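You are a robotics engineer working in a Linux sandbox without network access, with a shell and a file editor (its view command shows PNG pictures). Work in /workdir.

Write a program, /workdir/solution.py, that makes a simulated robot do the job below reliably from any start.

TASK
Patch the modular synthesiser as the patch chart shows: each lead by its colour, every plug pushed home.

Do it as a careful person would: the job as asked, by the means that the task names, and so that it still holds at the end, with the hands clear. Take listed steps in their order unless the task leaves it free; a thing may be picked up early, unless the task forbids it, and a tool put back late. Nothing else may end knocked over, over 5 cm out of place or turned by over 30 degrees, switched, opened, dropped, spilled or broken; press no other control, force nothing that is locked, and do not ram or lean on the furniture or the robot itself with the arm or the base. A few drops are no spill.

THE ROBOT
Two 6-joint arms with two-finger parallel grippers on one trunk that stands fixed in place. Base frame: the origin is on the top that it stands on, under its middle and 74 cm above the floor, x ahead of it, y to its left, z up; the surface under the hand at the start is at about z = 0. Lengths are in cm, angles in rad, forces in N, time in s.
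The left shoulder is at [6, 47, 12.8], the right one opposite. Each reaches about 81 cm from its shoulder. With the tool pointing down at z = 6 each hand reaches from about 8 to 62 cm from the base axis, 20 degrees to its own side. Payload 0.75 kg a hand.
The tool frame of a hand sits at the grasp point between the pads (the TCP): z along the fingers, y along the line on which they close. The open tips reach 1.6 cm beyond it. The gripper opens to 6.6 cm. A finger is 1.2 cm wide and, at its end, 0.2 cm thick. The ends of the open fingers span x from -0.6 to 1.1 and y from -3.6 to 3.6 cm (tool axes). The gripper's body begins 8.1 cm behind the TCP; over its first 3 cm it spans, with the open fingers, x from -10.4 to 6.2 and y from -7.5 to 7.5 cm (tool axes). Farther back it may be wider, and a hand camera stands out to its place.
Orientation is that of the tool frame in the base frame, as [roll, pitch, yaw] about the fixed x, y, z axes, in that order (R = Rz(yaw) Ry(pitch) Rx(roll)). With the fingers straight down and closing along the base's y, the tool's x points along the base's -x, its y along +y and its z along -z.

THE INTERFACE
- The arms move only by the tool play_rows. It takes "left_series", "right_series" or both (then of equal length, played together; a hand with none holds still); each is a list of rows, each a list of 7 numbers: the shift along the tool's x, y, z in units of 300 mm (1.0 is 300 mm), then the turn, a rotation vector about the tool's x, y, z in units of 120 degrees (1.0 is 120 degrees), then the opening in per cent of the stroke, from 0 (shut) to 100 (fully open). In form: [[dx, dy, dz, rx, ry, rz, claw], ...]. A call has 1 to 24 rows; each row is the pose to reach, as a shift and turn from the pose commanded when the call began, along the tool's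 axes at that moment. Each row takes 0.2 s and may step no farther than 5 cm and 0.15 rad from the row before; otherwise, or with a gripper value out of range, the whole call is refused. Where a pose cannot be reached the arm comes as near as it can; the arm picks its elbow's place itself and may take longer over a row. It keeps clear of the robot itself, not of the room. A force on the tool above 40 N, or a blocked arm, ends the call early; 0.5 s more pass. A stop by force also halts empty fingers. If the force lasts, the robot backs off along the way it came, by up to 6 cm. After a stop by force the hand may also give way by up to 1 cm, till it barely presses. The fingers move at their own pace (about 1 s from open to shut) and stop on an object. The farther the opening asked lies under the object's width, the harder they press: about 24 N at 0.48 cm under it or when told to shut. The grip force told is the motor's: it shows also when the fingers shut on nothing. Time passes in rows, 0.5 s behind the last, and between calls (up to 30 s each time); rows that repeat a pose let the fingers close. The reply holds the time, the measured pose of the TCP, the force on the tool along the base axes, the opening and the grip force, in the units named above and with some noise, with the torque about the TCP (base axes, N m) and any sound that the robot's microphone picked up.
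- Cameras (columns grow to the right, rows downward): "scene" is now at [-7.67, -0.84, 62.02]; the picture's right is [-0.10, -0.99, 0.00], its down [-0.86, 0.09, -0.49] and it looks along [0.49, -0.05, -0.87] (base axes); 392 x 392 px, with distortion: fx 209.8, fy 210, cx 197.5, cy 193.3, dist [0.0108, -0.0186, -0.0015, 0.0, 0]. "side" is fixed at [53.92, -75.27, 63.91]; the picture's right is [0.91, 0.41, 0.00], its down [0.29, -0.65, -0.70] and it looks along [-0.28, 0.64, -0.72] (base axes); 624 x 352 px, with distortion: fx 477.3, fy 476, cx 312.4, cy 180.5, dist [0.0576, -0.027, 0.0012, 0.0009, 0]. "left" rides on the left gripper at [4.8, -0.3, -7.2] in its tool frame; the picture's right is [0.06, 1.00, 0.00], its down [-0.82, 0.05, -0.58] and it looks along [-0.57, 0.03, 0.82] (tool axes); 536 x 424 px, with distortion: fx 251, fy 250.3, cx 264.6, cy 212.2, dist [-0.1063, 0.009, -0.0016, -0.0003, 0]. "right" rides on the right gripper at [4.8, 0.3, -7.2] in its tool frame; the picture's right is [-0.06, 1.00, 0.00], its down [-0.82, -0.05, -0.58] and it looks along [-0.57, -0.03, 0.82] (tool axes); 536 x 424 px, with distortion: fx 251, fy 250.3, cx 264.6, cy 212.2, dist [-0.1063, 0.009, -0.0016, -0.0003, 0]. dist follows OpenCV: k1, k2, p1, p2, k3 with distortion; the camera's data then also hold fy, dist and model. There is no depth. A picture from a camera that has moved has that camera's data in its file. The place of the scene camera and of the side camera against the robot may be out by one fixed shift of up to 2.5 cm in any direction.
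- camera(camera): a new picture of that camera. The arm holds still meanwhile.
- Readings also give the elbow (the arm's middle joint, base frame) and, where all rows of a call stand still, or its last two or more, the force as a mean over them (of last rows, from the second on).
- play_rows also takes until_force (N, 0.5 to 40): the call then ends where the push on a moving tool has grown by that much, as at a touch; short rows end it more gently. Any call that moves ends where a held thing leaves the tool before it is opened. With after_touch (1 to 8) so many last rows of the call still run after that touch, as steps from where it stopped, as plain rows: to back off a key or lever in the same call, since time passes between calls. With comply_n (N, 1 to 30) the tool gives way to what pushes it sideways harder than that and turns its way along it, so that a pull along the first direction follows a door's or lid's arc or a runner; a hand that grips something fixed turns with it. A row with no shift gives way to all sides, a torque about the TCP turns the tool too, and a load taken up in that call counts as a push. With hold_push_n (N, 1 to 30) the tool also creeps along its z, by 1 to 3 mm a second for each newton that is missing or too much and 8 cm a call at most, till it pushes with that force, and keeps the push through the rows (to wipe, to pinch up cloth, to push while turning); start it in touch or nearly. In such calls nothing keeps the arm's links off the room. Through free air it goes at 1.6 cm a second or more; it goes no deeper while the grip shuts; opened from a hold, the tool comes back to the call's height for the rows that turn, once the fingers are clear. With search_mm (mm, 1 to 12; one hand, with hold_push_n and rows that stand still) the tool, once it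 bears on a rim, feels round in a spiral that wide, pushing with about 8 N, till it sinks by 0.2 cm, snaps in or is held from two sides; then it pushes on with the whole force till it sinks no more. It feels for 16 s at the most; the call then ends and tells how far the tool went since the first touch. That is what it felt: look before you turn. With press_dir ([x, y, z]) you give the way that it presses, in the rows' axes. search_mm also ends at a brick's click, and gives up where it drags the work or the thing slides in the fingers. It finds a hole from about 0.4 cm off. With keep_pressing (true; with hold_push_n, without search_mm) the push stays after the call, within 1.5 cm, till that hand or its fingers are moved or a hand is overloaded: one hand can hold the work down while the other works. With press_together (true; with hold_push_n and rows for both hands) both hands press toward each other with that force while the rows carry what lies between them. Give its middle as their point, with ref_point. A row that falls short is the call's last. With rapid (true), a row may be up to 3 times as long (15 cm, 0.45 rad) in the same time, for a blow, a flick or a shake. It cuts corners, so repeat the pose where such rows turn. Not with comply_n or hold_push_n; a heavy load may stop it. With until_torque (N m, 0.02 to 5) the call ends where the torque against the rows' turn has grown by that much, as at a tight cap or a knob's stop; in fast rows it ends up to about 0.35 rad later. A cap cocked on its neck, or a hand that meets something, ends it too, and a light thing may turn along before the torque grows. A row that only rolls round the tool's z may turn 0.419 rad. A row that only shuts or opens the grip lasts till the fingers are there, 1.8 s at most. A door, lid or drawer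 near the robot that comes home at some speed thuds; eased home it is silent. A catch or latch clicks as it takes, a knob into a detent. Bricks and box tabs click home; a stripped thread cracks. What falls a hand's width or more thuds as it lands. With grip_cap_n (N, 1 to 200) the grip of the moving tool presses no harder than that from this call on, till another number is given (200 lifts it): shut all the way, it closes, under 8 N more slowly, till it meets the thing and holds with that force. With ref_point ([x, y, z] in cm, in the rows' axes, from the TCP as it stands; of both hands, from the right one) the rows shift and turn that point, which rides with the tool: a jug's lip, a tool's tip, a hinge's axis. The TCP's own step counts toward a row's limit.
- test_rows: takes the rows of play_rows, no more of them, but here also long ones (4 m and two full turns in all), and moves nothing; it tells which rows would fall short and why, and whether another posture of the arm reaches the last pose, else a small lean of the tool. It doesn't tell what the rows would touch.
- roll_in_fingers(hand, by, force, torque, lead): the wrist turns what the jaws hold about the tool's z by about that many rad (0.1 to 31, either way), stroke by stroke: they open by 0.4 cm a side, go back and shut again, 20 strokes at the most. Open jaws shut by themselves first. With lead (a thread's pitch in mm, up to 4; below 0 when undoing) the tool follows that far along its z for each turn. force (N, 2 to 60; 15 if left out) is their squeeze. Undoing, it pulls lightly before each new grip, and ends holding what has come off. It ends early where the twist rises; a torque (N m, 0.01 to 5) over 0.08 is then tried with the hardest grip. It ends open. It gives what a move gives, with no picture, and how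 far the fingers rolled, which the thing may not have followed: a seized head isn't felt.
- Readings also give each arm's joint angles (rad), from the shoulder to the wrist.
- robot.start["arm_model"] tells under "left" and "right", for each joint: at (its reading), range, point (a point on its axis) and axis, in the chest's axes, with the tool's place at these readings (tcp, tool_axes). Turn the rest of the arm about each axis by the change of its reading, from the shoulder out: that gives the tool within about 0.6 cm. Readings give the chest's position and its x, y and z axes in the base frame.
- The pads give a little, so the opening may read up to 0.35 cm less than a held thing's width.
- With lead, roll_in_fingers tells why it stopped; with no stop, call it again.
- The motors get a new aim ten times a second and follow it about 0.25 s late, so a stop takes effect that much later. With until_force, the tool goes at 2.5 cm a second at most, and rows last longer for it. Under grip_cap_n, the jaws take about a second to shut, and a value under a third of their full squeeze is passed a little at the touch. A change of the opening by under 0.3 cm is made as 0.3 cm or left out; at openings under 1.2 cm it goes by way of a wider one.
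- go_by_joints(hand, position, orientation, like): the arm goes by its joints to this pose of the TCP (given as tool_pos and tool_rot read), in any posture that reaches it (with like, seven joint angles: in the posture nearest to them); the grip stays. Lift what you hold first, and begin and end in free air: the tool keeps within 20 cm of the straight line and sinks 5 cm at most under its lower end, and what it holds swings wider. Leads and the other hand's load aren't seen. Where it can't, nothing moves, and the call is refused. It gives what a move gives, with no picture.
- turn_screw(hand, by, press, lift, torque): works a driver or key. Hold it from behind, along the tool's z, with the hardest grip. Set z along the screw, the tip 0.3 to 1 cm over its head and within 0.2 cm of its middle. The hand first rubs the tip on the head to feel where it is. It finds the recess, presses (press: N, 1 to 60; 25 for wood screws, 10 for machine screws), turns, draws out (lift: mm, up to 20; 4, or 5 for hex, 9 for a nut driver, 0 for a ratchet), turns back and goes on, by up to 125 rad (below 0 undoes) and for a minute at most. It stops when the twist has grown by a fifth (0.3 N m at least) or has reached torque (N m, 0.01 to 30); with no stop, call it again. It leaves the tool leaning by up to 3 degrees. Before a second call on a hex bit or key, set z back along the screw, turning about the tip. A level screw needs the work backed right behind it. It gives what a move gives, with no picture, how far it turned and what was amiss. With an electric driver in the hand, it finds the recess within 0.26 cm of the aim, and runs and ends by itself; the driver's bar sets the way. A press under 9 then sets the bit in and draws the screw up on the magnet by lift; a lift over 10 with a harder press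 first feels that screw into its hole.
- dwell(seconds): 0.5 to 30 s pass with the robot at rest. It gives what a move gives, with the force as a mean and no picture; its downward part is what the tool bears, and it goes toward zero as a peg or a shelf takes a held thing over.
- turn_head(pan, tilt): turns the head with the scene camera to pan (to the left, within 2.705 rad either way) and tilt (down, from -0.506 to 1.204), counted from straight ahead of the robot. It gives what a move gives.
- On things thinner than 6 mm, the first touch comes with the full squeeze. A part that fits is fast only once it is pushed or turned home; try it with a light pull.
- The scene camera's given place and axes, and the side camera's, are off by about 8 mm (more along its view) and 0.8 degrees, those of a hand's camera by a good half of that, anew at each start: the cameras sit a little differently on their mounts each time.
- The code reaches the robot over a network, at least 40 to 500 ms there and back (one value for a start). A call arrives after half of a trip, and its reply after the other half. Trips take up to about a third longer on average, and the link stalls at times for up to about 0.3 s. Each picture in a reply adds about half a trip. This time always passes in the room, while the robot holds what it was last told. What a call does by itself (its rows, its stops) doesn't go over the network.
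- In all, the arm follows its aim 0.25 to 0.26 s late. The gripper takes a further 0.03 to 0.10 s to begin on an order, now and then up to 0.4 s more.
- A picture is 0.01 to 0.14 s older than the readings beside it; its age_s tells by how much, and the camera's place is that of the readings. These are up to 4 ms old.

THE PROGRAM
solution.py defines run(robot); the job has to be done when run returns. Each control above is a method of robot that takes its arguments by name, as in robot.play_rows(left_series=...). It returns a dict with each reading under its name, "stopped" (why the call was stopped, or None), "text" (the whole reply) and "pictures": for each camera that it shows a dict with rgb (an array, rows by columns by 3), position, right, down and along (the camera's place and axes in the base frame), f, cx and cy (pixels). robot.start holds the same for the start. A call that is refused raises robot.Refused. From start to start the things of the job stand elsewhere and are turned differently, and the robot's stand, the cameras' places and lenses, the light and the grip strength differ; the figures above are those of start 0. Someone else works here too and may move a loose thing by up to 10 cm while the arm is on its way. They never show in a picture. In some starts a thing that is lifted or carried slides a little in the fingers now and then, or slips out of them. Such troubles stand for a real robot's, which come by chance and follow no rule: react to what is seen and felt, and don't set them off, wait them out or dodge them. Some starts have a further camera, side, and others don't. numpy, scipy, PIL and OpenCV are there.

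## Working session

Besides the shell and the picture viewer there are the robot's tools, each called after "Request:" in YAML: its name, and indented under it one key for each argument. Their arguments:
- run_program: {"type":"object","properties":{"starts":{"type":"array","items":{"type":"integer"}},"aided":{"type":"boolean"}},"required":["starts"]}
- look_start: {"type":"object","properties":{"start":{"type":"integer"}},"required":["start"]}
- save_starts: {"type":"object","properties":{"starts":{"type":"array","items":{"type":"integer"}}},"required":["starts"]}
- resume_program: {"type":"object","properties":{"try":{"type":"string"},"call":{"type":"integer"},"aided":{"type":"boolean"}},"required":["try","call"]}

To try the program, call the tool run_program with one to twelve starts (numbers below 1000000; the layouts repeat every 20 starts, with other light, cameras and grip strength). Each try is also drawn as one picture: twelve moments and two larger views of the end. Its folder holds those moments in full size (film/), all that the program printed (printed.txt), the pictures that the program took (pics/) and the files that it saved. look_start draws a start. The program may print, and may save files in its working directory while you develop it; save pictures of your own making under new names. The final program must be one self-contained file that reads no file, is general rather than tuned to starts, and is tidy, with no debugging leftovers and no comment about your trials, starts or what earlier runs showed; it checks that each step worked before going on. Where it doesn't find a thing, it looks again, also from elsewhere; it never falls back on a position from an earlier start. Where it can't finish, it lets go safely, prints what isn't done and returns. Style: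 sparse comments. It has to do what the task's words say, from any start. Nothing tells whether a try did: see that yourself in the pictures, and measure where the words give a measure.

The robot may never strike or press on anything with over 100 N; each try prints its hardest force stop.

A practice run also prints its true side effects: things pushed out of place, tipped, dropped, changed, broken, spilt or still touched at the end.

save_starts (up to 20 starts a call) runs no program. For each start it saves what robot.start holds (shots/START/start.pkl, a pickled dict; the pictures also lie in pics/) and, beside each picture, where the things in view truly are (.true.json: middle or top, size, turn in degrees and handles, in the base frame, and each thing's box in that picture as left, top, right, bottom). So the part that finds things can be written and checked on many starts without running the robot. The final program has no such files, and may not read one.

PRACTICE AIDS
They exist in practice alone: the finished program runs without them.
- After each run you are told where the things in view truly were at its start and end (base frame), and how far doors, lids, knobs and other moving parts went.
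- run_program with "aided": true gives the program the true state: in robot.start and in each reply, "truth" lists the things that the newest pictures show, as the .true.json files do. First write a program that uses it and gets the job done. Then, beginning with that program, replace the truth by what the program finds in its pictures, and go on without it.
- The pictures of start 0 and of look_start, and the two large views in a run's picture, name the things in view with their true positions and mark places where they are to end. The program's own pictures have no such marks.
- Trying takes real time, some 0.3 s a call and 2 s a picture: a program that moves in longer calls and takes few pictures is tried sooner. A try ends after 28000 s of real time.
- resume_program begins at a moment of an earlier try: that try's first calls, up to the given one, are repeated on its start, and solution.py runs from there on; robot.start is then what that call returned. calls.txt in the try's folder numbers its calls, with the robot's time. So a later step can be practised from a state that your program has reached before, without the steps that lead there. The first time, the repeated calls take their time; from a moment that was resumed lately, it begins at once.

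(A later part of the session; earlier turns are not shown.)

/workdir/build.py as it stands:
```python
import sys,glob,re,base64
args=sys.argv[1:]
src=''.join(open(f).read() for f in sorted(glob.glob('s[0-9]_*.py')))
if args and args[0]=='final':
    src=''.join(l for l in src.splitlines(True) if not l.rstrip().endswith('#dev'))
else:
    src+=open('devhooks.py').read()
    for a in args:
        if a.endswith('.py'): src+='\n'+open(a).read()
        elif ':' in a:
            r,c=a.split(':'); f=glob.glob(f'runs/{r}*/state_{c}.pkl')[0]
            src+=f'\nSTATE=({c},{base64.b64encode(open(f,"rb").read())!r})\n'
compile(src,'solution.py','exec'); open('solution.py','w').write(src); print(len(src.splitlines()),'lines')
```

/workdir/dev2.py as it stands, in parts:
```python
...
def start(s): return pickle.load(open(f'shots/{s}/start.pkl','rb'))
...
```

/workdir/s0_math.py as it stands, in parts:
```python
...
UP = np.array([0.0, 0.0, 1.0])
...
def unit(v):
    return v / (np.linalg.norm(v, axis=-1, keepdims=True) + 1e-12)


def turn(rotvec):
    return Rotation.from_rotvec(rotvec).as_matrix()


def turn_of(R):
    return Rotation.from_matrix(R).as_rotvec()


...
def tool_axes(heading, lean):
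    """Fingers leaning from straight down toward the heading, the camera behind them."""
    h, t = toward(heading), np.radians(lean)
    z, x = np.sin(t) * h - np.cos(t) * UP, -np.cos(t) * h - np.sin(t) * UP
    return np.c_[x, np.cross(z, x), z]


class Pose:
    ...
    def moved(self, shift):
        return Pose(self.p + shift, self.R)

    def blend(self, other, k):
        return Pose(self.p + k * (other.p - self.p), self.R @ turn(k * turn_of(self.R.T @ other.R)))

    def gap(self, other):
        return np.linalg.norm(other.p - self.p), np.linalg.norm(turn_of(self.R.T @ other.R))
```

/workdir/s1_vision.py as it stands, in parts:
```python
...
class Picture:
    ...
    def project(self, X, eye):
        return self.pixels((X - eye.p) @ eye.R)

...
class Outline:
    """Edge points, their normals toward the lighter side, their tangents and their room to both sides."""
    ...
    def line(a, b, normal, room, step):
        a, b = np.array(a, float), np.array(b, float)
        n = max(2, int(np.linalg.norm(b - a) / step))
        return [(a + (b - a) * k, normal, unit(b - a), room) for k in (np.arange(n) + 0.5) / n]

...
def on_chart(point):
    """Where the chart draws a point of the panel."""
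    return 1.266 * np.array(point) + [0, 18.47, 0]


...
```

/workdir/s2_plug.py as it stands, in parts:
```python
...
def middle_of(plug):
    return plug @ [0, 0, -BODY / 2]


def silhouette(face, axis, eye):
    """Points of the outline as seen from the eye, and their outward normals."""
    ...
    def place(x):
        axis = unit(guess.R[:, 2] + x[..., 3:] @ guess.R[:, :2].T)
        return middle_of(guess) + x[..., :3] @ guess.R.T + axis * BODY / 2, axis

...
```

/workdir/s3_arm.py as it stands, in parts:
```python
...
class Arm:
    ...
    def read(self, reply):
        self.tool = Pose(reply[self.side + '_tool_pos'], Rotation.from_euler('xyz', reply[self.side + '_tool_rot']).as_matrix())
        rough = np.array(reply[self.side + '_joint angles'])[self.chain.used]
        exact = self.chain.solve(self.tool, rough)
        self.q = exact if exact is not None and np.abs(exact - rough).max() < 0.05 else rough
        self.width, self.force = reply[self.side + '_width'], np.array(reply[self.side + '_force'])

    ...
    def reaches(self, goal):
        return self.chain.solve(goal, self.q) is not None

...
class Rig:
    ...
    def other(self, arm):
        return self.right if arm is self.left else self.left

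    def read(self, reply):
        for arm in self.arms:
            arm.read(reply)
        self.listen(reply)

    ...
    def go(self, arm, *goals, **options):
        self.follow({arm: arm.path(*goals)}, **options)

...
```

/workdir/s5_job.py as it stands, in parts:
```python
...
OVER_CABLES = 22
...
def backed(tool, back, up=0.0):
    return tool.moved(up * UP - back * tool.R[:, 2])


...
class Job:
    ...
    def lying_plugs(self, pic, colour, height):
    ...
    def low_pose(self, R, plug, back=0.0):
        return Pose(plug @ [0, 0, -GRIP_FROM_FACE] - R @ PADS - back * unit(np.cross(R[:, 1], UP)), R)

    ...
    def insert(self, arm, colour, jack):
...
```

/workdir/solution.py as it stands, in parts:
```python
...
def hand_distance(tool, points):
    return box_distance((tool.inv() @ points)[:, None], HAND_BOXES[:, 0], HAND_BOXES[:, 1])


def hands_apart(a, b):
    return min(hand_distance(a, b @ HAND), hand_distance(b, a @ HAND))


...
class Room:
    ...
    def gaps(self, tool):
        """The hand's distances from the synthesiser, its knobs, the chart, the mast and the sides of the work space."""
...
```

```bash
cd /workdir && sed -n 1060,1577p solution.py
```

```text
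    def facing(self, arm, heading, lean, roll=0.33):
        """Tool axes for taking a hanging plug; rolled, so that the hand's bracket passes the cable."""
        return turn(roll * arm.sign * toward(-heading * arm.sign)) @ tool_axes(-heading * arm.sign, lean)

    def low_pose(self, R, plug, back=0.0):
        return Pose(plug @ [0, 0, -GRIP_FROM_FACE] - R @ PADS - back * unit(np.cross(R[:, 1], UP)), R)

    def hanging_plug(self, pic, colour, expected, nod):
        """The plug that hangs near the expected pose; nod is how far it may tip along the line of sight."""
        found = []
        distance = np.linalg.norm(middle_of(expected) - pic.pose.p)
        for size in (0.36, 0.24):
            for spot in thick_spots(pic, colour, size * pic.data['f'] / distance)[:4]:
                sight, end = (pic.ray(px, pic.pose) for px in spot)
                middle, across = pic.pose.p + distance * sight, unit(np.cross(sight, end))
                axis = unit(expected.R[:, 2] - across * (across @ expected.R[:, 2]))
                if np.linalg.norm(middle - middle_of(expected)) < 9:
                    guess = Pose(middle + axis * BODY / 2, np.c_[across, np.cross(axis, across), axis])
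                    plug, (share,) = fit_plug(colour, [(pic, pic.pose)], guess, [0.4, 2, 1], [0.1, nod])
                    if share > 0.5 and abs(plug.R[:, 2] @ sight) < 0.85:
                        found.append((0.04 * np.linalg.norm(plug.p - expected.p) - share, plug))
            if found:
                return cheapest(found)

    def settled_plug(self, arm, colour, expected):
        """The hanging plug, if it is seen, once it has stopped swinging; and the picture of it."""
        plug = None
        for look in range(7):
            before, pic = plug, self.rig.look(arm)
            plug = self.hanging_plug(pic, colour, expected, 0.15)
            if look and (plug is before or plug and before and plug.gap(before)[0] < 0.3):
                break
            self.rig.wait(3 if look else 0.5)
        return plug, pic

    def spot_hanging(self, arm, colour):
        """The hanging plug's pose from two points of view, since one alone leaves its slant open."""
        rig, holder = self.rig, self.rig.other(arm)
        plug, planes = plug_at(HANDOVER, -UP), []
        for heading, lean, back, up in ((72, 26, 8.5, 3), (45, 55, 5, 0), (58, 40, 6, 3), (80, 20, 9, -1)):
            tool = self.low_pose(self.facing(arm, heading, lean), plug, back).moved(up * UP)
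            if not arm.reaches(tool) or self.room.gaps(tool).min() < 1.5:
                continue
            self.travel({holder: self.high_pose(holder), arm: tool}, speed=3.5)
            if not holder.holds:
                return None
            seen, pic = self.settled_plug(arm, colour, plug)
            if seen:
                plug = seen
                planes.append(unit(np.cross(plug.p - pic.pose.p, plug.R[:, 2])))
            if len(planes) == 2:
                axis = np.linalg.lstsq(np.r_[planes, 0.04 * np.eye(3)], np.r_[0, 0, 0.04 * plug.R[:, 2]], rcond=None)[0]
                return self.hanging_plug(pic, colour, plug_at(middle_of(plug), axis), 0.015)

    def taking_axes(self, arm, plug):
        holder, axis = self.rig.other(arm), plug.R[:, 2]
        options = []
        for heading in (55, 70, 85, 100, 40):
            for lean in range(35, 81, 3):
                for roll in (0.33, 0.48, 0.18, -0.33, -0.48):
                    R = self.facing(arm, heading, lean, roll)
                    x, y, z = axis @ R
                    cost = ((np.degrees(np.arctan2(x, z)) - LEAN) / 6) ** 2 + (y / 0.4) ** 4 + ((heading - 55) / 30) ** 2
                    if cost < 14:
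                        cost += 7 * sum(np.linalg.norm(turn_of(old.T @ R)) < 0.45 for old in self.missed)
                        options.append((cost + (max(LEAN - lean, 0) / 5) ** 2 + (abs(roll) < 0.2) * 3 + (roll < 0) * 2, R))

        def possible(R):
            tools = [self.low_pose(R, plug, back) for back in (0, 3)]
            return all(hands_apart(tool, holder.tool) > 2 and self.room.gaps(tool).min() > 2 and arm.reaches(tool) for tool in tools)

        return cheapest(options, possible)

    def close_in(self, arm, colour, plug, R, short):
        """Brings the open pads round the hanging plug; returns its pose and the tool's axes."""
        rig, holder = self.rig, self.rig.other(arm)
        for look in range(3):
            goal = self.low_pose(R, plug, short)
            if hands_apart(goal, holder.tool) < 1 or not holder.holds:
                raise Setback('the hanging plug has got away')
            rig.go(arm, goal, speed=2)
            seen = self.hanging_plug(rig.look(arm), colour, plug, 0.015)
            if not seen and short > 2:
                raise Setback('the hanging plug has got away')
            plug = seen or plug
            if short > 2 or arm.tool.gap(self.low_pose(R, plug, short))[0] < 0.35:
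                break
            # A plug that gives way is being pushed along by its cable: lean the hand back from it.
            leaning = turn(-0.11 * R[:, 1]) @ R
            if not look and (self.low_pose(R, plug, short).p - goal.p) @ R[:, 2] > 0.45 and arm.reaches(self.low_pose(leaning, plug, short)):
                R = leaning
        return plug, R

    def take(self, arm, colour):
        """Takes the plug that hangs from the other hand."""
        rig, holder = self.rig, self.rig.other(arm)
        arm.opening = STROKE
        if holder.tool.p[2] < 33:
            self.lift(holder)
        plug = self.spot_hanging(arm, colour)
        R = plug and self.taking_axes(arm, plug)
        if R is None:
            raise Setback('no plug hangs where it can be taken')
        wide = [self.low_pose(axes, plug, 9.5) for axes in (arm.tool.R, R)]
        wide = [tool for tool in wide if arm.reaches(tool) and self.room.gaps(tool).min() > 1.5]
        if wide and arm.tool.gap(wide[-1])[1] > 0.7:
            rig.go(arm, *wide, speed=3)
        self.missed.append(R)
        plug, R = self.close_in(arm, colour, plug, R, 3)
        arm.opening = 3.2
        for short in (0.25, 0.7):
            plug, R = self.close_in(arm, colour, plug, R, short)
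            rig.grip(arm, 0)
            arm.plug, arm.upright = between_pads(arm.tool.inv() @ plug), True
            if arm.width > 0.7:
                self.missed.clear()
                return
            behind_pads = arm.width > 0.42
            rig.grip(arm, 3.2)
            if not behind_pads:
                break
        raise Setback('the hanging plug was missed')

    def abreast(self, arm, height):
        return Pose([HANDOVER[0], 7.5 * arm.sign, np.clip(height, 25, 36)], tool_axes(-55 * arm.sign, 33))

    def come_abreast(self):
        """The hands that hold a lead draw apart, and then come level."""
        self.rig.move({arm: self.abreast(arm, arm.tool.p[2]) for arm in self.rig.arms})
        self.rig.move({arm: self.abreast(arm, 28) for arm in self.rig.arms})

    def swap(self, arm):
        """The hand comes below the other one and lets its plug hang."""
        rig, holder = self.rig, self.rig.other(arm)
        goals = {arm: Pose(HANDOVER + [0, 2 * arm.sign, 2.5], tool_axes(-55 * arm.sign, 55)), holder: self.high_pose(holder)}
        rig.move({hand: self.abreast(hand, hand.tool.p[2]) for hand in rig.arms})
        rig.move({hand: self.abreast(hand, goal.p[2]) for hand, goal in goals.items()})
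        rig.move(goals)
        if holder.holds:
            rig.grip(arm, STROKE)

    # ------------------------------------------------------------ seeing the panel

    def register(self, arm, pic):
        """The camera's pose in the panel's frame; None if the panel is not made out."""
        synth = self.room.synth
        guesses = [(synth.moved(ahead * synth.R[:, 1]), 1.2, 0.05) for ahead in (0, -2, 2)]
        if arm.panel is not None:
            shift, angle = arm.panel_from.gap(pic.tool)
            guesses.insert(0, (arm.panel, min(0.15 + 0.05 * shift + angle, 1.0), min(0.012 + 0.05 * angle + 0.001 * shift, 0.04)))
        fits = []
        for panel, shift, swing in guesses:
            eye, met, share = PANEL.fit(pic, panel.inv() @ pic.pose, shift, swing)
            if met > 70 and share > 0.42:
                fits.append((-met, eye))
                if share > 0.55:
                    break
        eye = cheapest(fits)
        if eye is not None:
            arm.panel, arm.panel_from = pic.pose @ eye.inv(), pic.tool
        return eye

    def view(self, arm):
        """A picture of the panel with the camera's pose in its frame, or None."""
        pic = self.rig.look(arm)
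        eye = self.register(arm, pic)
        return eye and (pic, eye)

    def measure(self, arm, colour):
        """The held plug's pose in the panel's frame, and whether the other hand's camera has seen it too."""
        own = self.view(arm)
        if not own:
            raise Setback('the panel is not made out')
        views = [view for view in (own, self.view(self.rig.other(arm))) if view]
        tool = own[1] @ arm.eye.inv()
        fits = []
        for shift, swing in ((0.25, 0.1), (0.7, 0.2)):
            plug, shares = fit_plug(colour, views, tool @ arm.plug, shift, swing, floor=0.1)
            near, far = shares[0], sum(shares[1:])
            if near > 0.2 and near + far > 0.45:
                fits.append((-near - 2 * far, (plug, far > 0.2)))
            if near > 0.4 and far > 0.25:
                break
        if not fits:
            arm.upright = False
            raise Setback('the held plug is not made out')
        plug, watched = cheapest(fits)
        arm.plug = tool.inv() @ plug
        return plug, watched

    def proud_by(self, views, colour, jack):
        """How far the plug in the jack stands proud of the panel; None if no such plug is seen there."""
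        views = [view for view in views if view]
        if not views:
            return None
        believed = plug_at(jack_point(jack) + UP * (BODY / 2 + 0.5 * (jack not in self.room.home)), -UP)
        plug, shares = fit_plug(colour, views, believed, [0.05, 0.05, 0.35], 0.03, floor=0.1)
        return plug.p[2] if max(shares) > 0.3 else None

    def overlook(self, arm, across, height):
        """A pose in front of the synthesiser from which the hand camera sees the jacks."""
        options = []
        for swing in (0, 15, 30, 45):
            heading = self.room.ahead() - swing * arm.sign
            place = self.room.synth @ [across, -2, height] - 10.5 * toward(heading)
            options.append((swing, Pose(place, tool_axes(heading, 42))))
        return cheapest(options, lambda tool: arm.reaches(tool) and self.room.gaps(tool).min() > 3)

    def inspect(self):
        """Looks at every plug that was put in, and strikes off those that are not home."""
        rig, room = self.rig, self.room
        views, heights = [], dict.fromkeys(room.plugs)
        for arm in rig.arms:
            arm.opening = STROKE
        for arm, across, height in ((rig.left, -7, 11), (rig.right, 3, 11), (rig.left, -2, 14), (rig.right, 8, 14)):
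            tool = self.overlook(arm, across, height)
            doubtful = [jack for jack, proud in heights.items() if proud is None or proud > 0.15]
            if tool and doubtful:
                self.travel({arm: tool, rig.other(arm): self.parked(rig.other(arm))})
                views.append(self.view(arm))
                heights.update({jack: self.proud_by(views, room.plugs[jack], jack) for jack in doubtful})
        for jack, proud in heights.items() if sum(map(bool, views)) > 1 else ():
            if proud is None or proud > 0.24:
                room.home.discard(jack)
            if proud is None:
                del room.plugs[jack]

    # ------------------------------------------------------------ plugging in

    def at_jack(self, arm, jack):
        """The tool pose that holds a plug seated in the jack, clear of the plugs around it."""
        options = []
        for swing in (0, 10, -10, 20, -20, 30, -30):
            R = tool_axes(self.room.ahead() / 2 - 20 * arm.sign + swing, LEAN)
            tool = Pose(self.room.synth @ jack_point(jack) - R @ (PADS + GRIP_FROM_FACE * UPRIGHT_AXIS), R)
            tight = max(2 - hand_distance(tool, self.room.standing((1, 2, 3, 4), jack)), 0)
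            options.append(((swing / 20) ** 2 + 5 * tight ** 2, tool))
        tool = cheapest(options, lambda tool: arm.reaches(tool) and arm.reaches(tool.moved(6 * UP)))
        if tool is None:
            raise Setback('the jack is out of reach')
        return tool

    def obstruction(self, colour, jack, target, sight):
        """What speaks against this line of sight: things in it, above all of the same colour, and that it was tried."""
        def nearest(points, beyond):
            points = points[(points - target) @ sight < beyond] - target
            return np.linalg.norm(np.cross(points, sight), axis=1).min(initial=9)

        alike = nearest(self.room.standing(range(1, 11), jack, [colour]), 9)
        tried = sum(jack == old_jack and degrees_between(sight, old) < 15 for old_jack, old in self.sights)
        return (12 * (nearest(self.room.standing((1, 2, 3), jack), 0) < 1.2) + 10 * max(2.2 - alike, 0)
                + 3 * (nearest(self.room.standing(range(4, 9), jack), 0) < 0.9) + 6 * tried)

    def watch_pose(self, arm, colour, jack, worker):
        """A pose from which the hand camera sees, from the side, the plug that the other hand brings to the jack."""
        target = self.room.synth @ (jack_point(jack) + 2 * UP)
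        along, cables = heading_of(worker.R[:, 2]), self.room.cables()
        options = []
        for heading in along - arm.sign * np.arange(20, 111, 15):
            for lean in (15, 25, 35, 45, 55):
                R = tool_axes(heading, lean)
                for sight in unit(np.array([[-0.35, -0.5, 1], [0.35, -0.5, 1]])) @ (R @ arm.eye.R).T:
                    across = abs(np.sin(np.radians(heading_of(sight) - along)))
                    obstruction = self.obstruction(colour, jack, target, sight)
                    for distance in (14, 17, 20, 23):
                        tool = Pose(target - distance * sight - R @ arm.eye.p, R)
                        if tool.p[2] > 13 and (np.linalg.norm(tool.p - worker.p) < 14 or not arm.holds):
                            tight = max(3 - min(hand_distance(tool.moved(-down * UP), cables) for down in (0, 2.5 * arm.holds)), 0)
                            blur = distance / (across + 0.01) / np.sqrt(np.linalg.norm(sight[:2]))
                            options.append((blur + 2 * tight ** 2 + obstruction, tool))

        def possible(tool):
            apart = min(hands_apart(tool, pose) for pose in (worker, backed(worker, 0, 5), backed(worker, 5)))
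            return apart > 2.5 and self.room.gaps(tool).min() > 2.5 and arm.reaches(tool)

        tool = cheapest(options, possible)
        if tool is None:
            raise Setback('there is no place to watch from')
        self.sights.append((jack, target - tool @ arm.eye.p))
        return tool

    def approach(self, arm, colour, jack):
        """Brings the hand to where it sees the jack, and the other one to where it can watch."""
        rig, other = self.rig, self.rig.other(arm)
        home = self.at_jack(arm, jack)
        goals = {arm: backed(home, 3.5, 2), other: self.watch_pose(other, colour, jack, home)}
        if max(hand.tool.p[2] for hand in rig.arms) > 32 and other.holds:
            self.come_abreast()
        rig.move({hand: held_off(hand, goal) for hand, goal in goals.items()})
        rig.move(goals)
        return home

    def watched_plug(self, arm, colour, jack):
        """The held plug's pose; the other hand moves on if something hides the plug from it."""
        other = self.rig.other(arm)
        plug, watched = self.measure(arm, colour)
        for _ in range(2):
            if not watched:
                goal = self.watch_pose(other, colour, jack, arm.tool)
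                self.rig.go(other, held_off(other, other.tool), held_off(other, goal), goal, speed=3)
                plug, watched = self.measure(arm, colour)
        return plug

    def corrected(self, arm, plug, tip, righting=1.0):
        """The tool pose that stands the plug upright with its tip at this point of the panel."""
        Q = turn(righting * arm.panel.R @ turn_of(turn_onto(plug.R[:, 2], -UP)))
        tool, point = arm.panel_from, arm.plug @ [0, 0, PIN]
        return Pose(tool @ point + self.room.synth.R @ (tip - plug @ [0, 0, PIN]) - Q @ tool.R @ point, Q @ tool.R)

    def hover(self, arm, colour, jack, hole):
        """Stands the plug upright just over the hole, and returns its pose there."""
        plug, _ = self.measure(arm, colour)
        for slack in (1, 1, 1.3, 1.8):
            if not 28 < grip_angle(arm) < 70 or (arm.plug.p - PADS) @ arm.plug.R[:, 2] < 0.95:
                arm.upright = False
                raise Setback('the plug sits badly in the fingers')
            self.rig.lower_onto(arm, self.corrected(arm, plug, hole + 0.55 * UP))
            plug = self.watched_plug(arm, colour, jack)
            miss = plug @ [0, 0, PIN] - hole
            if np.linalg.norm(miss[:2]) < 0.22 * slack and degrees_between(plug.R[:, 2], -UP) < 4 * slack:
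                return plug
        raise Setback('the plug does not line up with its jack')

    def push_home(self, arm, mouth):
        """Keeps the hand on the jack's axis, and pushes and stirs until the plug will go no farther; tells if it snapped."""
        rig = self.rig
        snaps, rest = rig.snaps, arm.force[2]
        depth, gain, load, stirred = mouth.p[2] - arm.tool.p[2], 1.0, 0.0, False
        for _ in range(26):
            stirred = not stirred and gain < 0.1 and load > (4 if depth < 0.45 else 9)
            if depth < -0.15:
                onward = arm.shifting(-UP * (0.28 if np.linalg.norm((arm.tool.p - mouth.p)[:2]) < 0.13 else 0.1))
            else:
                onward = arm.shifting(-UP * (0.28 if depth < 0.2 else 0.4)) if gain > 0.12 else arm.pressing(3.5)
            try:
                if stirred:
                    rig.stir(arm, 0.4)
                else:
                    rig.nudge(arm, arm.joints(mouth.moved(-depth * UP)) - arm.q + onward)
            except Setback:
                break
            depth, gain, load = mouth.p[2] - arm.tool.p[2], mouth.p[2] - arm.tool.p[2] - depth, arm.force[2] - rest
            if rig.snaps > snaps and (gain < 0.1 and load > 8 or load > 13):
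                break
            if not arm.holds or depth > 2.3 or load > (11 if depth < 0.45 else 25):
                break
        rig.relax(arm)
        return rig.snaps > snaps

    def let_go(self, arm):
        self.rig.grip(arm, 2.4)
        clear = arm.first_reached([backed(arm.tool, back, up) for back, up in ((5, 0), (3, 2), (1, 3), (0, 0))])
        self.rig.go(arm, clear, speed=3, free=False)

    def release(self, arm, colour, jack, snapped):
        """Lets go of a plug that is in the jack, and sees whether it is home."""
        room = self.room
        room.plugs[jack] = colour
        if snapped:
            room.home.add(jack)
        self.let_go(arm)
        views = [self.view(arm)]
        proud = self.proud_by(views, colour, jack)
        if proud is None or proud > 0.15:
            proud = self.proud_by(views + [self.view(self.rig.other(arm))], colour, jack)
        if proud is None and not snapped:
            del room.plugs[jack]
            raise Setback('the plug is not in its jack')
        if proud is not None and proud > (0.2 if snapped else 0.15):
            room.home.discard(jack)
            raise Setback('the plug is not home')
        room.home.add(jack)

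    def missed_by(self, arm, colour, hole):
        """Where the held plug's tip is from the hole, if it is seen to be outside."""
        try:
            miss = self.measure(arm, colour)[0] @ [0, 0, PIN] - hole
        except Setback:
            return None
        return miss if miss[2] > -0.5 or np.linalg.norm(miss[:2]) > 0.35 else None

    def insert(self, arm, colour, jack):
        aim = hole = jack_point(jack)
        self.approach(arm, colour, jack)
        for _ in range(4):
            plug = self.hover(arm, colour, jack, aim)
            snapped = self.push_home(arm, self.corrected(arm, plug, aim, 0.3))
            miss = None if snapped or not arm.holds else self.missed_by(arm, colour, hole)
            if miss is None:
                return self.release(arm, colour, jack, snapped)
            aim = hole + np.clip(aim - hole - 0.5 * miss, -0.15, 0.15) * [1, 1, 0]
            self.rig.go(arm, backed(arm.tool, 0, 2), speed=1, free=False)
        arm.upright = False
        raise Setback('the plug does not go in')

    def regrip(self, colour, jack):
        """Shuts a free hand on the plug that stands in the jack."""
        rig = self.rig
        arm = min(rig.arms, key=lambda arm: (arm.holds, arm.sign * (jack[0] - 2)))
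        arm.opening = 2.6
        home = self.room.synth.inv() @ self.approach(arm, colour, jack)
        for back in (2, 0):
            proud = self.proud_by([self.view(arm), self.view(rig.other(arm))], colour, jack)
            if proud is None:
                del self.room.plugs[jack]
                self.room.home.discard(jack)
                raise Setback('the plug is not in its jack')
            rig.go(arm, backed(arm.panel @ home, back, proud), speed=1.5)
        rig.grip(arm, 0)
        arm.plug, arm.upright = plug_at(PADS + (GRIP_FROM_FACE - BODY / 2) * UPRIGHT_AXIS, UPRIGHT_AXIS), True
        if arm.width < 0.6:
            self.let_go(arm)
            raise Setback('the standing plug was missed')
        return arm, proud

    def press(self, colour, jack):
        arm, proud = self.regrip(colour, jack)
        snapped = False
        try:
            snapped = self.push_home(arm, arm.tool.moved((PIN - proud) * UP))
        finally:
            self.release(arm, colour, jack, snapped)

    def unplug(self, colour, jack):
        rig = self.rig
        arm, _ = self.regrip(colour, jack)
        start = arm.tool
        del self.room.plugs[jack]
        self.room.home.discard(jack)
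        for _ in range(16):
            rig.nudge(arm, arm.pressing(-4))
            height = arm.tool.p[2] - start.p[2]
            if height > 1.6 or not arm.holds or arm.force[2] < -32:
                break
        rig.relax(arm)
        if height <= 1.6 or not arm.holds:
            return self.release(arm, colour, jack, False)
        rig.go(arm, backed(arm.tool, 0, 2), backed(arm.tool, 4, 4), speed=1.5)

    # ------------------------------------------------------------ the whole job

    def done(self, colour):
        return self.room.home.issuperset(self.patch[colour])

    def step(self, colour):
        """Does the next thing that the lead needs."""
        rig, room = self.rig, self.room
        jacks = sorted(self.patch[colour])
        filled = [jack for jack in jacks if jack in room.plugs]
        proud = [jack for jack in filled if jack not in room.home]
        holders = [arm for arm in rig.arms if arm.holds]
        if proud:
            self.press(colour, proud[0])
        elif filled and holders and holders[0].upright:
            self.insert(holders[0], colour, jacks[jacks[0] in filled])
        elif filled:
            self.unplug(colour, filled[0])
        elif not holders:
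            self.fetch(colour)
        elif len(holders) == 1:
            self.take(rig.other(holders[0]), colour)
        elif not all(arm.upright for arm in holders):
            self.swap(min(holders, key=lambda arm: arm.upright))
        else:
            arm, jack = min(zip(rig.arms, jacks), key=lambda pair: pair[1][1])
            self.insert(arm, colour, jack)

    def attempt(self, action, *args):
        """Runs the action, and returns the setback that ended it, if any."""
        try:
            action(*args)
        except (Setback, np.linalg.LinAlgError) as setback:
            print(f'Setback: {setback}.')
            return setback

    def back_off(self):
        for arm in self.rig.arms:
            if not arm.holds and arm.tool.p[2] < 12:
                self.let_go(arm)

    def start_over(self):
        """Empties the hands, clears the view and finds the synthesiser anew."""
        self.attempt(self.back_off)
        if self.attempt(self.put_down):
            for arm in self.rig.arms:
                self.attempt(self.let_go, arm)
        self.attempt(self.park)
        self.survey()
        for arm in self.rig.arms:
            arm.panel = None

    def connect(self, colour):
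        self.pinched, setbacks = [], 0
        while not self.done(colour) and setbacks < PATIENCE:
            setback = self.attempt(self.step, colour)
            if setback:
                setbacks = PATIENCE if isinstance(setback, DeadEnd) else setbacks + 1
                self.attempt(self.back_off if setbacks % 3 else self.start_over)

    def work(self):
        for _ in range(ROUNDS):
            for colour in self.patch:
                self.connect(colour)
            self.attempt(self.inspect)
            if all(map(self.done, self.patch)):
                break
        self.attempt(self.park)
        left = [colour for colour in self.patch if not self.done(colour)]
        print(f"Not done: {', '.join(left)}." if left else 'All leads are patched.')


def run(robot):
    job = Job(robot)
    if job.attempt(job.prepare):
        print('Not done: no lead is patched.')
    else:
        job.work()
```

```bash
cd /workdir && mkdir -p old/v32 && cp s[0-9]_*.py solution.py old/v32/ && awk 'length > 125 {print FILENAME": "FNR": "$0}' s[0-9]_*.py | grep -v '#dev$'
```

```text
s1_vision.py: 47:         return eye.R @ unit(np.r_[cv2.undistortPoints(np.reshape(px, (1, 1, 2)).astype(float), K, np.array(d['dist'], float))[0, 0], 1])
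s1_vision.py: 66:             self.masks[colour] = (np.clip((self.vivid - need) / 0.2 + 0.5, 0, 1) * np.clip((27 - off) / 10, 0, 1)).astype('f4')
s1_vision.py: 206:             rows += Outline.line(on_chart([u - 2, side * 6.35, 0]), on_chart([u + 2, side * 6.35, 0]), [0, side, 0], 0.6, 0.4)
s2_plug.py: 84:             J = np.stack([((pic.project(silhouette(*place(x + e), eye)[0], eye) - px) * n).sum(1) for e in np.eye(5) * 1e-4], 1)
s3_arm.py: 79:         self.tool = Pose(reply[self.side + '_tool_pos'], Rotation.from_euler('xyz', reply[self.side + '_tool_rot']).as_matrix())
s5_job.py: 99:             ends = [[backed(end, 4), backed(end, 4, OVER_CABLES - backed(end, 4).p[2])] if backed(end, 4).p[2] < OVER_CABLES else []
s5_job.py: 158:         alike = [other for other, _ in self.lying_plugs(pic, colour, middle_of(plug)[2]) if other.R[:, 2] @ plug.R[:, 2] > 0.9]
s5_job.py: 272:                 rig.go(arm, *[Pose([14, y * arm.sign, z], tool_axes(-80 * arm.sign, 15)) for y, z in ((4, 20), (13, 4))], speed=2)
s5_job.py: 356:             return all(hands_apart(tool, holder.tool) > 2 and self.room.gaps(tool).min() > 2 and arm.reaches(tool) for tool in tools)
s5_job.py: 377:             if not look and (self.low_pose(R, plug, short).p - goal.p) @ R[:, 2] > 0.45 and arm.reaches(self.low_pose(leaning, plug, short)):
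s5_job.py: 441:             guesses.insert(0, (arm.panel, min(0.15 + 0.05 * shift + angle, 1.0), min(0.012 + 0.05 * angle + 0.001 * shift, 0.04)))
s5_job.py: 565:                             tight = max(3 - min(hand_distance(tool.moved(-down * UP), cables) for down in (0, 2.5 * arm.holds)), 0)
```

```bash
cd /workdir && cat > tidy.py <<'EOF'
def sub(f, old, new):
    s = open(f).read()
    assert s.count(old) == 1, (f, old, s.count(old))
    open(f, 'w').write(s.replace(old, new))

sub('s0_math.py', '''    def blend(self, other, k):
        return Pose(self.p + k * (other.p - self.p), self.R @ turn(k * turn_of(self.R.T @ other.R)))

''', '')
sub('s1_vision.py', '''        return eye.R @ unit(np.r_[cv2.undistortPoints(np.reshape(px, (1, 1, 2)).astype(float), K, np.array(d['dist'], float))[0, 0], 1])
''', '''        flat = cv2.undistortPoints(np.reshape(px, (1, 1, 2)).astype(float), K, np.array(d['dist'], float))
        return eye.R @ unit(np.r_[flat[0, 0], 1])
''')
sub('s1_vision.py', '''            self.masks[colour] = (np.clip((self.vivid - need) / 0.2 + 0.5, 0, 1) * np.clip((27 - off) / 10, 0, 1)).astype('f4')
''', '''            vivid = np.clip((self.vivid - need) / 0.2 + 0.5, 0, 1)
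            self.masks[colour] = (vivid * np.clip((27 - off) / 10, 0, 1)).astype('f4')
''')
sub('s1_vision.py', '''            rows += Outline.line(on_chart([u - 2, side * 6.35, 0]), on_chart([u + 2, side * 6.35, 0]), [0, side, 0], 0.6, 0.4)
''', '''            rim = side * 6.35
            rows += Outline.line(on_chart([u - 2, rim, 0]), on_chart([u + 2, rim, 0]), [0, side, 0], 0.6, 0.4)
''')
sub('s2_plug.py', '''            J = np.stack([((pic.project(silhouette(*place(x + e), eye)[0], eye) - px) * n).sum(1) for e in np.eye(5) * 1e-4], 1)
''', '''            nudged = [pic.project(silhouette(*place(x + e), eye)[0], eye) for e in np.eye(5) * 1e-4]
            J = np.stack([((other - px) * n).sum(1) for other in nudged], 1)
''')
sub('s3_arm.py', '''        self.tool = Pose(reply[self.side + '_tool_pos'], Rotation.from_euler('xyz', reply[self.side + '_tool_rot']).as_matrix())
''', '''        axes = Rotation.from_euler('xyz', reply[self.side + '_tool_rot']).as_matrix()
        self.tool = Pose(reply[self.side + '_tool_pos'], axes)
''')
sub('s5_job.py', '''            ends = [[backed(end, 4), backed(end, 4, OVER_CABLES - backed(end, 4).p[2])] if backed(end, 4).p[2] < OVER_CABLES else []
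                    for end in (arm.tool, goal)]
''', '''            ends = [[end, backed(end, 0, OVER_CABLES - end.p[2])] if end.p[2] < OVER_CABLES else []
                    for end in (backed(arm.tool, 4), backed(goal, 4))]
''')
sub('s5_job.py', '''        alike = [other for other, _ in self.lying_plugs(pic, colour, middle_of(plug)[2]) if other.R[:, 2] @ plug.R[:, 2] > 0.9]
''', '''        around = self.lying_plugs(pic, colour, middle_of(plug)[2])
        alike = [other for other, _ in around if other.R[:, 2] @ plug.R[:, 2] > 0.9]
''')
sub('s5_job.py', '''                rig.go(arm, *[Pose([14, y * arm.sign, z], tool_axes(-80 * arm.sign, 15)) for y, z in ((4, 20), (13, 4))], speed=2)
''', '''                R = tool_axes(-80 * arm.sign, 15)
                rig.go(arm, Pose([14, 4 * arm.sign, 20], R), Pose([14, 13 * arm.sign, 4], R), speed=2)
''')
sub('s5_job.py', '''            return all(hands_apart(tool, holder.tool) > 2 and self.room.gaps(tool).min() > 2 and arm.reaches(tool) for tool in tools)
''', '''            return all(hands_apart(tool, holder.tool) > 2 and self.room.gaps(tool).min() > 2 and arm.reaches(tool)
                       for tool in tools)
''')
sub('s5_job.py', '''            if not look and (self.low_pose(R, plug, short).p - goal.p) @ R[:, 2] > 0.45 and arm.reaches(self.low_pose(leaning, plug, short)):
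''', '''            given = (self.low_pose(R, plug, short).p - goal.p) @ R[:, 2]
            if not look and given > 0.45 and arm.reaches(self.low_pose(leaning, plug, short)):
''')
sub('s5_job.py', '''            guesses.insert(0, (arm.panel, min(0.15 + 0.05 * shift + angle, 1.0), min(0.012 + 0.05 * angle + 0.001 * shift, 0.04)))
''', '''            doubt = min(0.15 + 0.05 * shift + angle, 1.0), min(0.012 + 0.05 * angle + 0.001 * shift, 0.04)
            guesses.insert(0, (arm.panel, *doubt))
''')
sub('s5_job.py', '''                            tight = max(3 - min(hand_distance(tool.moved(-down * UP), cables) for down in (0, 2.5 * arm.holds)), 0)
''', '''                            gap = min(hand_distance(tool.moved(-down * UP), cables) for down in (0, 2.5 * arm.holds))
                            tight = max(3 - gap, 0)
''')
EOF
python3 tidy.py && python3 build.py final && diff <(cat old/v32/solution.py) solution.py; grep -n "blend" *.py | head; python3 - <<'EOF'
s=open('/workdir/solution.py').read()
print('\n\n\n\n' in s)
import re
for m in re.finditer(r'\n\n\n\n',s): print(s[:m.start()].count('\n')+1)
EOF
```

```text
1585 lines
78,80d77
<     def blend(self, other, k):
<         return Pose(self.p + k * (other.p - self.p), self.R @ turn(k * turn_of(self.R.T @ other.R)))
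< 
131c128,129
<         return eye.R @ unit(np.r_[cv2.undistortPoints(np.reshape(px, (1, 1, 2)).astype(float), K, np.array(d['dist'], float))[0, 0], 1])
---
>         flat = cv2.undistortPoints(np.reshape(px, (1, 1, 2)).astype(float), K, np.array(d['dist'], float))
>         return eye.R @ unit(np.r_[flat[0, 0], 1])
150c148,149
<             self.masks[colour] = (np.clip((self.vivid - need) / 0.2 + 0.5, 0, 1) * np.clip((27 - off) / 10, 0, 1)).astype('f4')
---
>             vivid = np.clip((self.vivid - need) / 0.2 + 0.5, 0, 1)
>             self.masks[colour] = (vivid * np.clip((27 - off) / 10, 0, 1)).astype('f4')
290c289,290
<             rows += Outline.line(on_chart([u - 2, side * 6.35, 0]), on_chart([u + 2, side * 6.35, 0]), [0, side, 0], 0.6, 0.4)
---
>             rim = side * 6.35
>             rows += Outline.line(on_chart([u - 2, rim, 0]), on_chart([u + 2, rim, 0]), [0, side, 0], 0.6, 0.4)
422c422,423
<             J = np.stack([((pic.project(silhouette(*place(x + e), eye)[0], eye) - px) * n).sum(1) for e in np.eye(5) * 1e-4], 1)
---
>             nudged = [pic.project(silhouette(*place(x + e), eye)[0], eye) for e in np.eye(5) * 1e-4]
>             J = np.stack([((other - px) * n).sum(1) for other in nudged], 1)
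521c522,523
<         self.tool = Pose(reply[self.side + '_tool_pos'], Rotation.from_euler('xyz', reply[self.side + '_tool_rot']).as_matrix())
---
>         axes = Rotation.from_euler('xyz', reply[self.side + '_tool_rot']).as_matrix()
>         self.tool = Pose(reply[self.side + '_tool_pos'], axes)
883,884c885,886
<             ends = [[backed(end, 4), backed(end, 4, OVER_CABLES - backed(end, 4).p[2])] if backed(end, 4).p[2] < OVER_CABLES else []
<                     for end in (arm.tool, goal)]
---
>             ends = [[end, backed(end, 0, OVER_CABLES - end.p[2])] if end.p[2] < OVER_CABLES else []
>                     for end in (backed(arm.tool, 4), backed(goal, 4))]
938c940,941
<         alike = [other for other, _ in self.lying_plugs(pic, colour, middle_of(plug)[2]) if other.R[:, 2] @ plug.R[:, 2] > 0.9]
---
>         around = self.lying_plugs(pic, colour, middle_of(plug)[2])
>         alike = [other for other, _ in around if other.R[:, 2] @ plug.R[:, 2] > 0.9]
1048c1051,1052
<                 rig.go(arm, *[Pose([14, y * arm.sign, z], tool_axes(-80 * arm.sign, 15)) for y, z in ((4, 20), (13, 4))], speed=2)
---
>                 R = tool_axes(-80 * arm.sign, 15)
>                 rig.go(arm, Pose([14, 4 * arm.sign, 20], R), Pose([14, 13 * arm.sign, 4], R), speed=2)
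1130c1134,1135
<             return all(hands_apart(tool, holder.tool) > 2 and self.room.gaps(tool).min() > 2 and arm.reaches(tool) for tool in tools)
---
>             return all(hands_apart(tool, holder.tool) > 2 and self.room.gaps(tool).min() > 2 and arm.reaches(tool)
>                        for tool in tools)
1150c1155,1156
<             if not look and (self.low_pose(R, plug, short).p - goal.p) @ R[:, 2] > 0.45 and arm.reaches(self.low_pose(leaning, plug, short)):
---
>             given = (self.low_pose(R, plug, short).p - goal.p) @ R[:, 2]
>             if not look and given > 0.45 and arm.reaches(self.low_pose(leaning, plug, short)):
1210c1216,1217
<             guesses.insert(0, (arm.panel, min(0.15 + 0.05 * shift + angle, 1.0), min(0.012 + 0.05 * angle + 0.001 * shift, 0.04)))
---
>             doubt = min(0.15 + 0.05 * shift + angle, 1.0), min(0.012 + 0.05 * angle + 0.001 * shift, 0.04)
>             guesses.insert(0, (arm.panel, *doubt))
1328c1335,1336
<                             tight = max(3 - min(hand_distance(tool.moved(-down * UP), cables) for down in (0, 2.5 * arm.holds)), 0)
---
>                             gap = min(hand_distance(tool.moved(-down * UP), cables) for down in (0, 2.5 * arm.holds))
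>                             tight = max(3 - gap, 0)
e2.py:6:    rig.follow({x:x.path(x.tool.blend(job.abreast(x),.4).moved([0,1.5*x.sign,0]),job.abreast(x)) for x in rig.arms},2.5); rig.survey()
tidy.py:6:sub('s0_math.py', '''    def blend(self, other, k):
True
337
```

```bash
cd /workdir && tail -c 80 s1_vision.py | cat -A | tail -6; head -3 s2_plug.py | cat -A; python3 - <<'EOF'
s=open('s1_vision.py').read()
print(repr(s[-40:]), repr(open('s2_plug.py').read()[:20]))
EOF
```

```text
     heat[np.linalg.norm(grid - places[-1], axis=2) < 9] = 0$
    return places$
$
$
$
# ---------------------------------------------------------------- plugs, by their silhouettes$
'1], axis=2) < 9] = 0\n    return places\n\n' '\n\n# ----------------'
```

```bash
cd /workdir && python3 - <<'EOF'
s=open('s1_vision.py').read()
open('s1_vision.py','w').write(s.rstrip('\n')+'\n')
EOF
python3 build.py final && grep -n "#dev\|truth\|note(\|open(\|pickle" solution.py; python3 -c "
import ast
src=open('/workdir/solution.py').read()
t=ast.parse(src)
import re
names=[n.name for n in ast.walk(t) if isinstance(n,(ast.FunctionDef,ast.ClassDef))]
for n in names:
    if len(re.findall(r'\b'+n+r'\b',src))<2: print('unused',n)
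for n in t.body:
    if isinstance(n,ast.Assign):
        for x in ast.walk(n.targets[0]):
            if isinstance(x,ast.Name) and len(re.findall(r'\b'+x.id+r'\b',src))<2: print('unused',x.id)
"; md5sum solution.py; cp solution.py old/final_a.py
```

```text
1584 lines
unused __matmul__
4abe90660017c75a22a9e9c8ed37830e  solution.py
```

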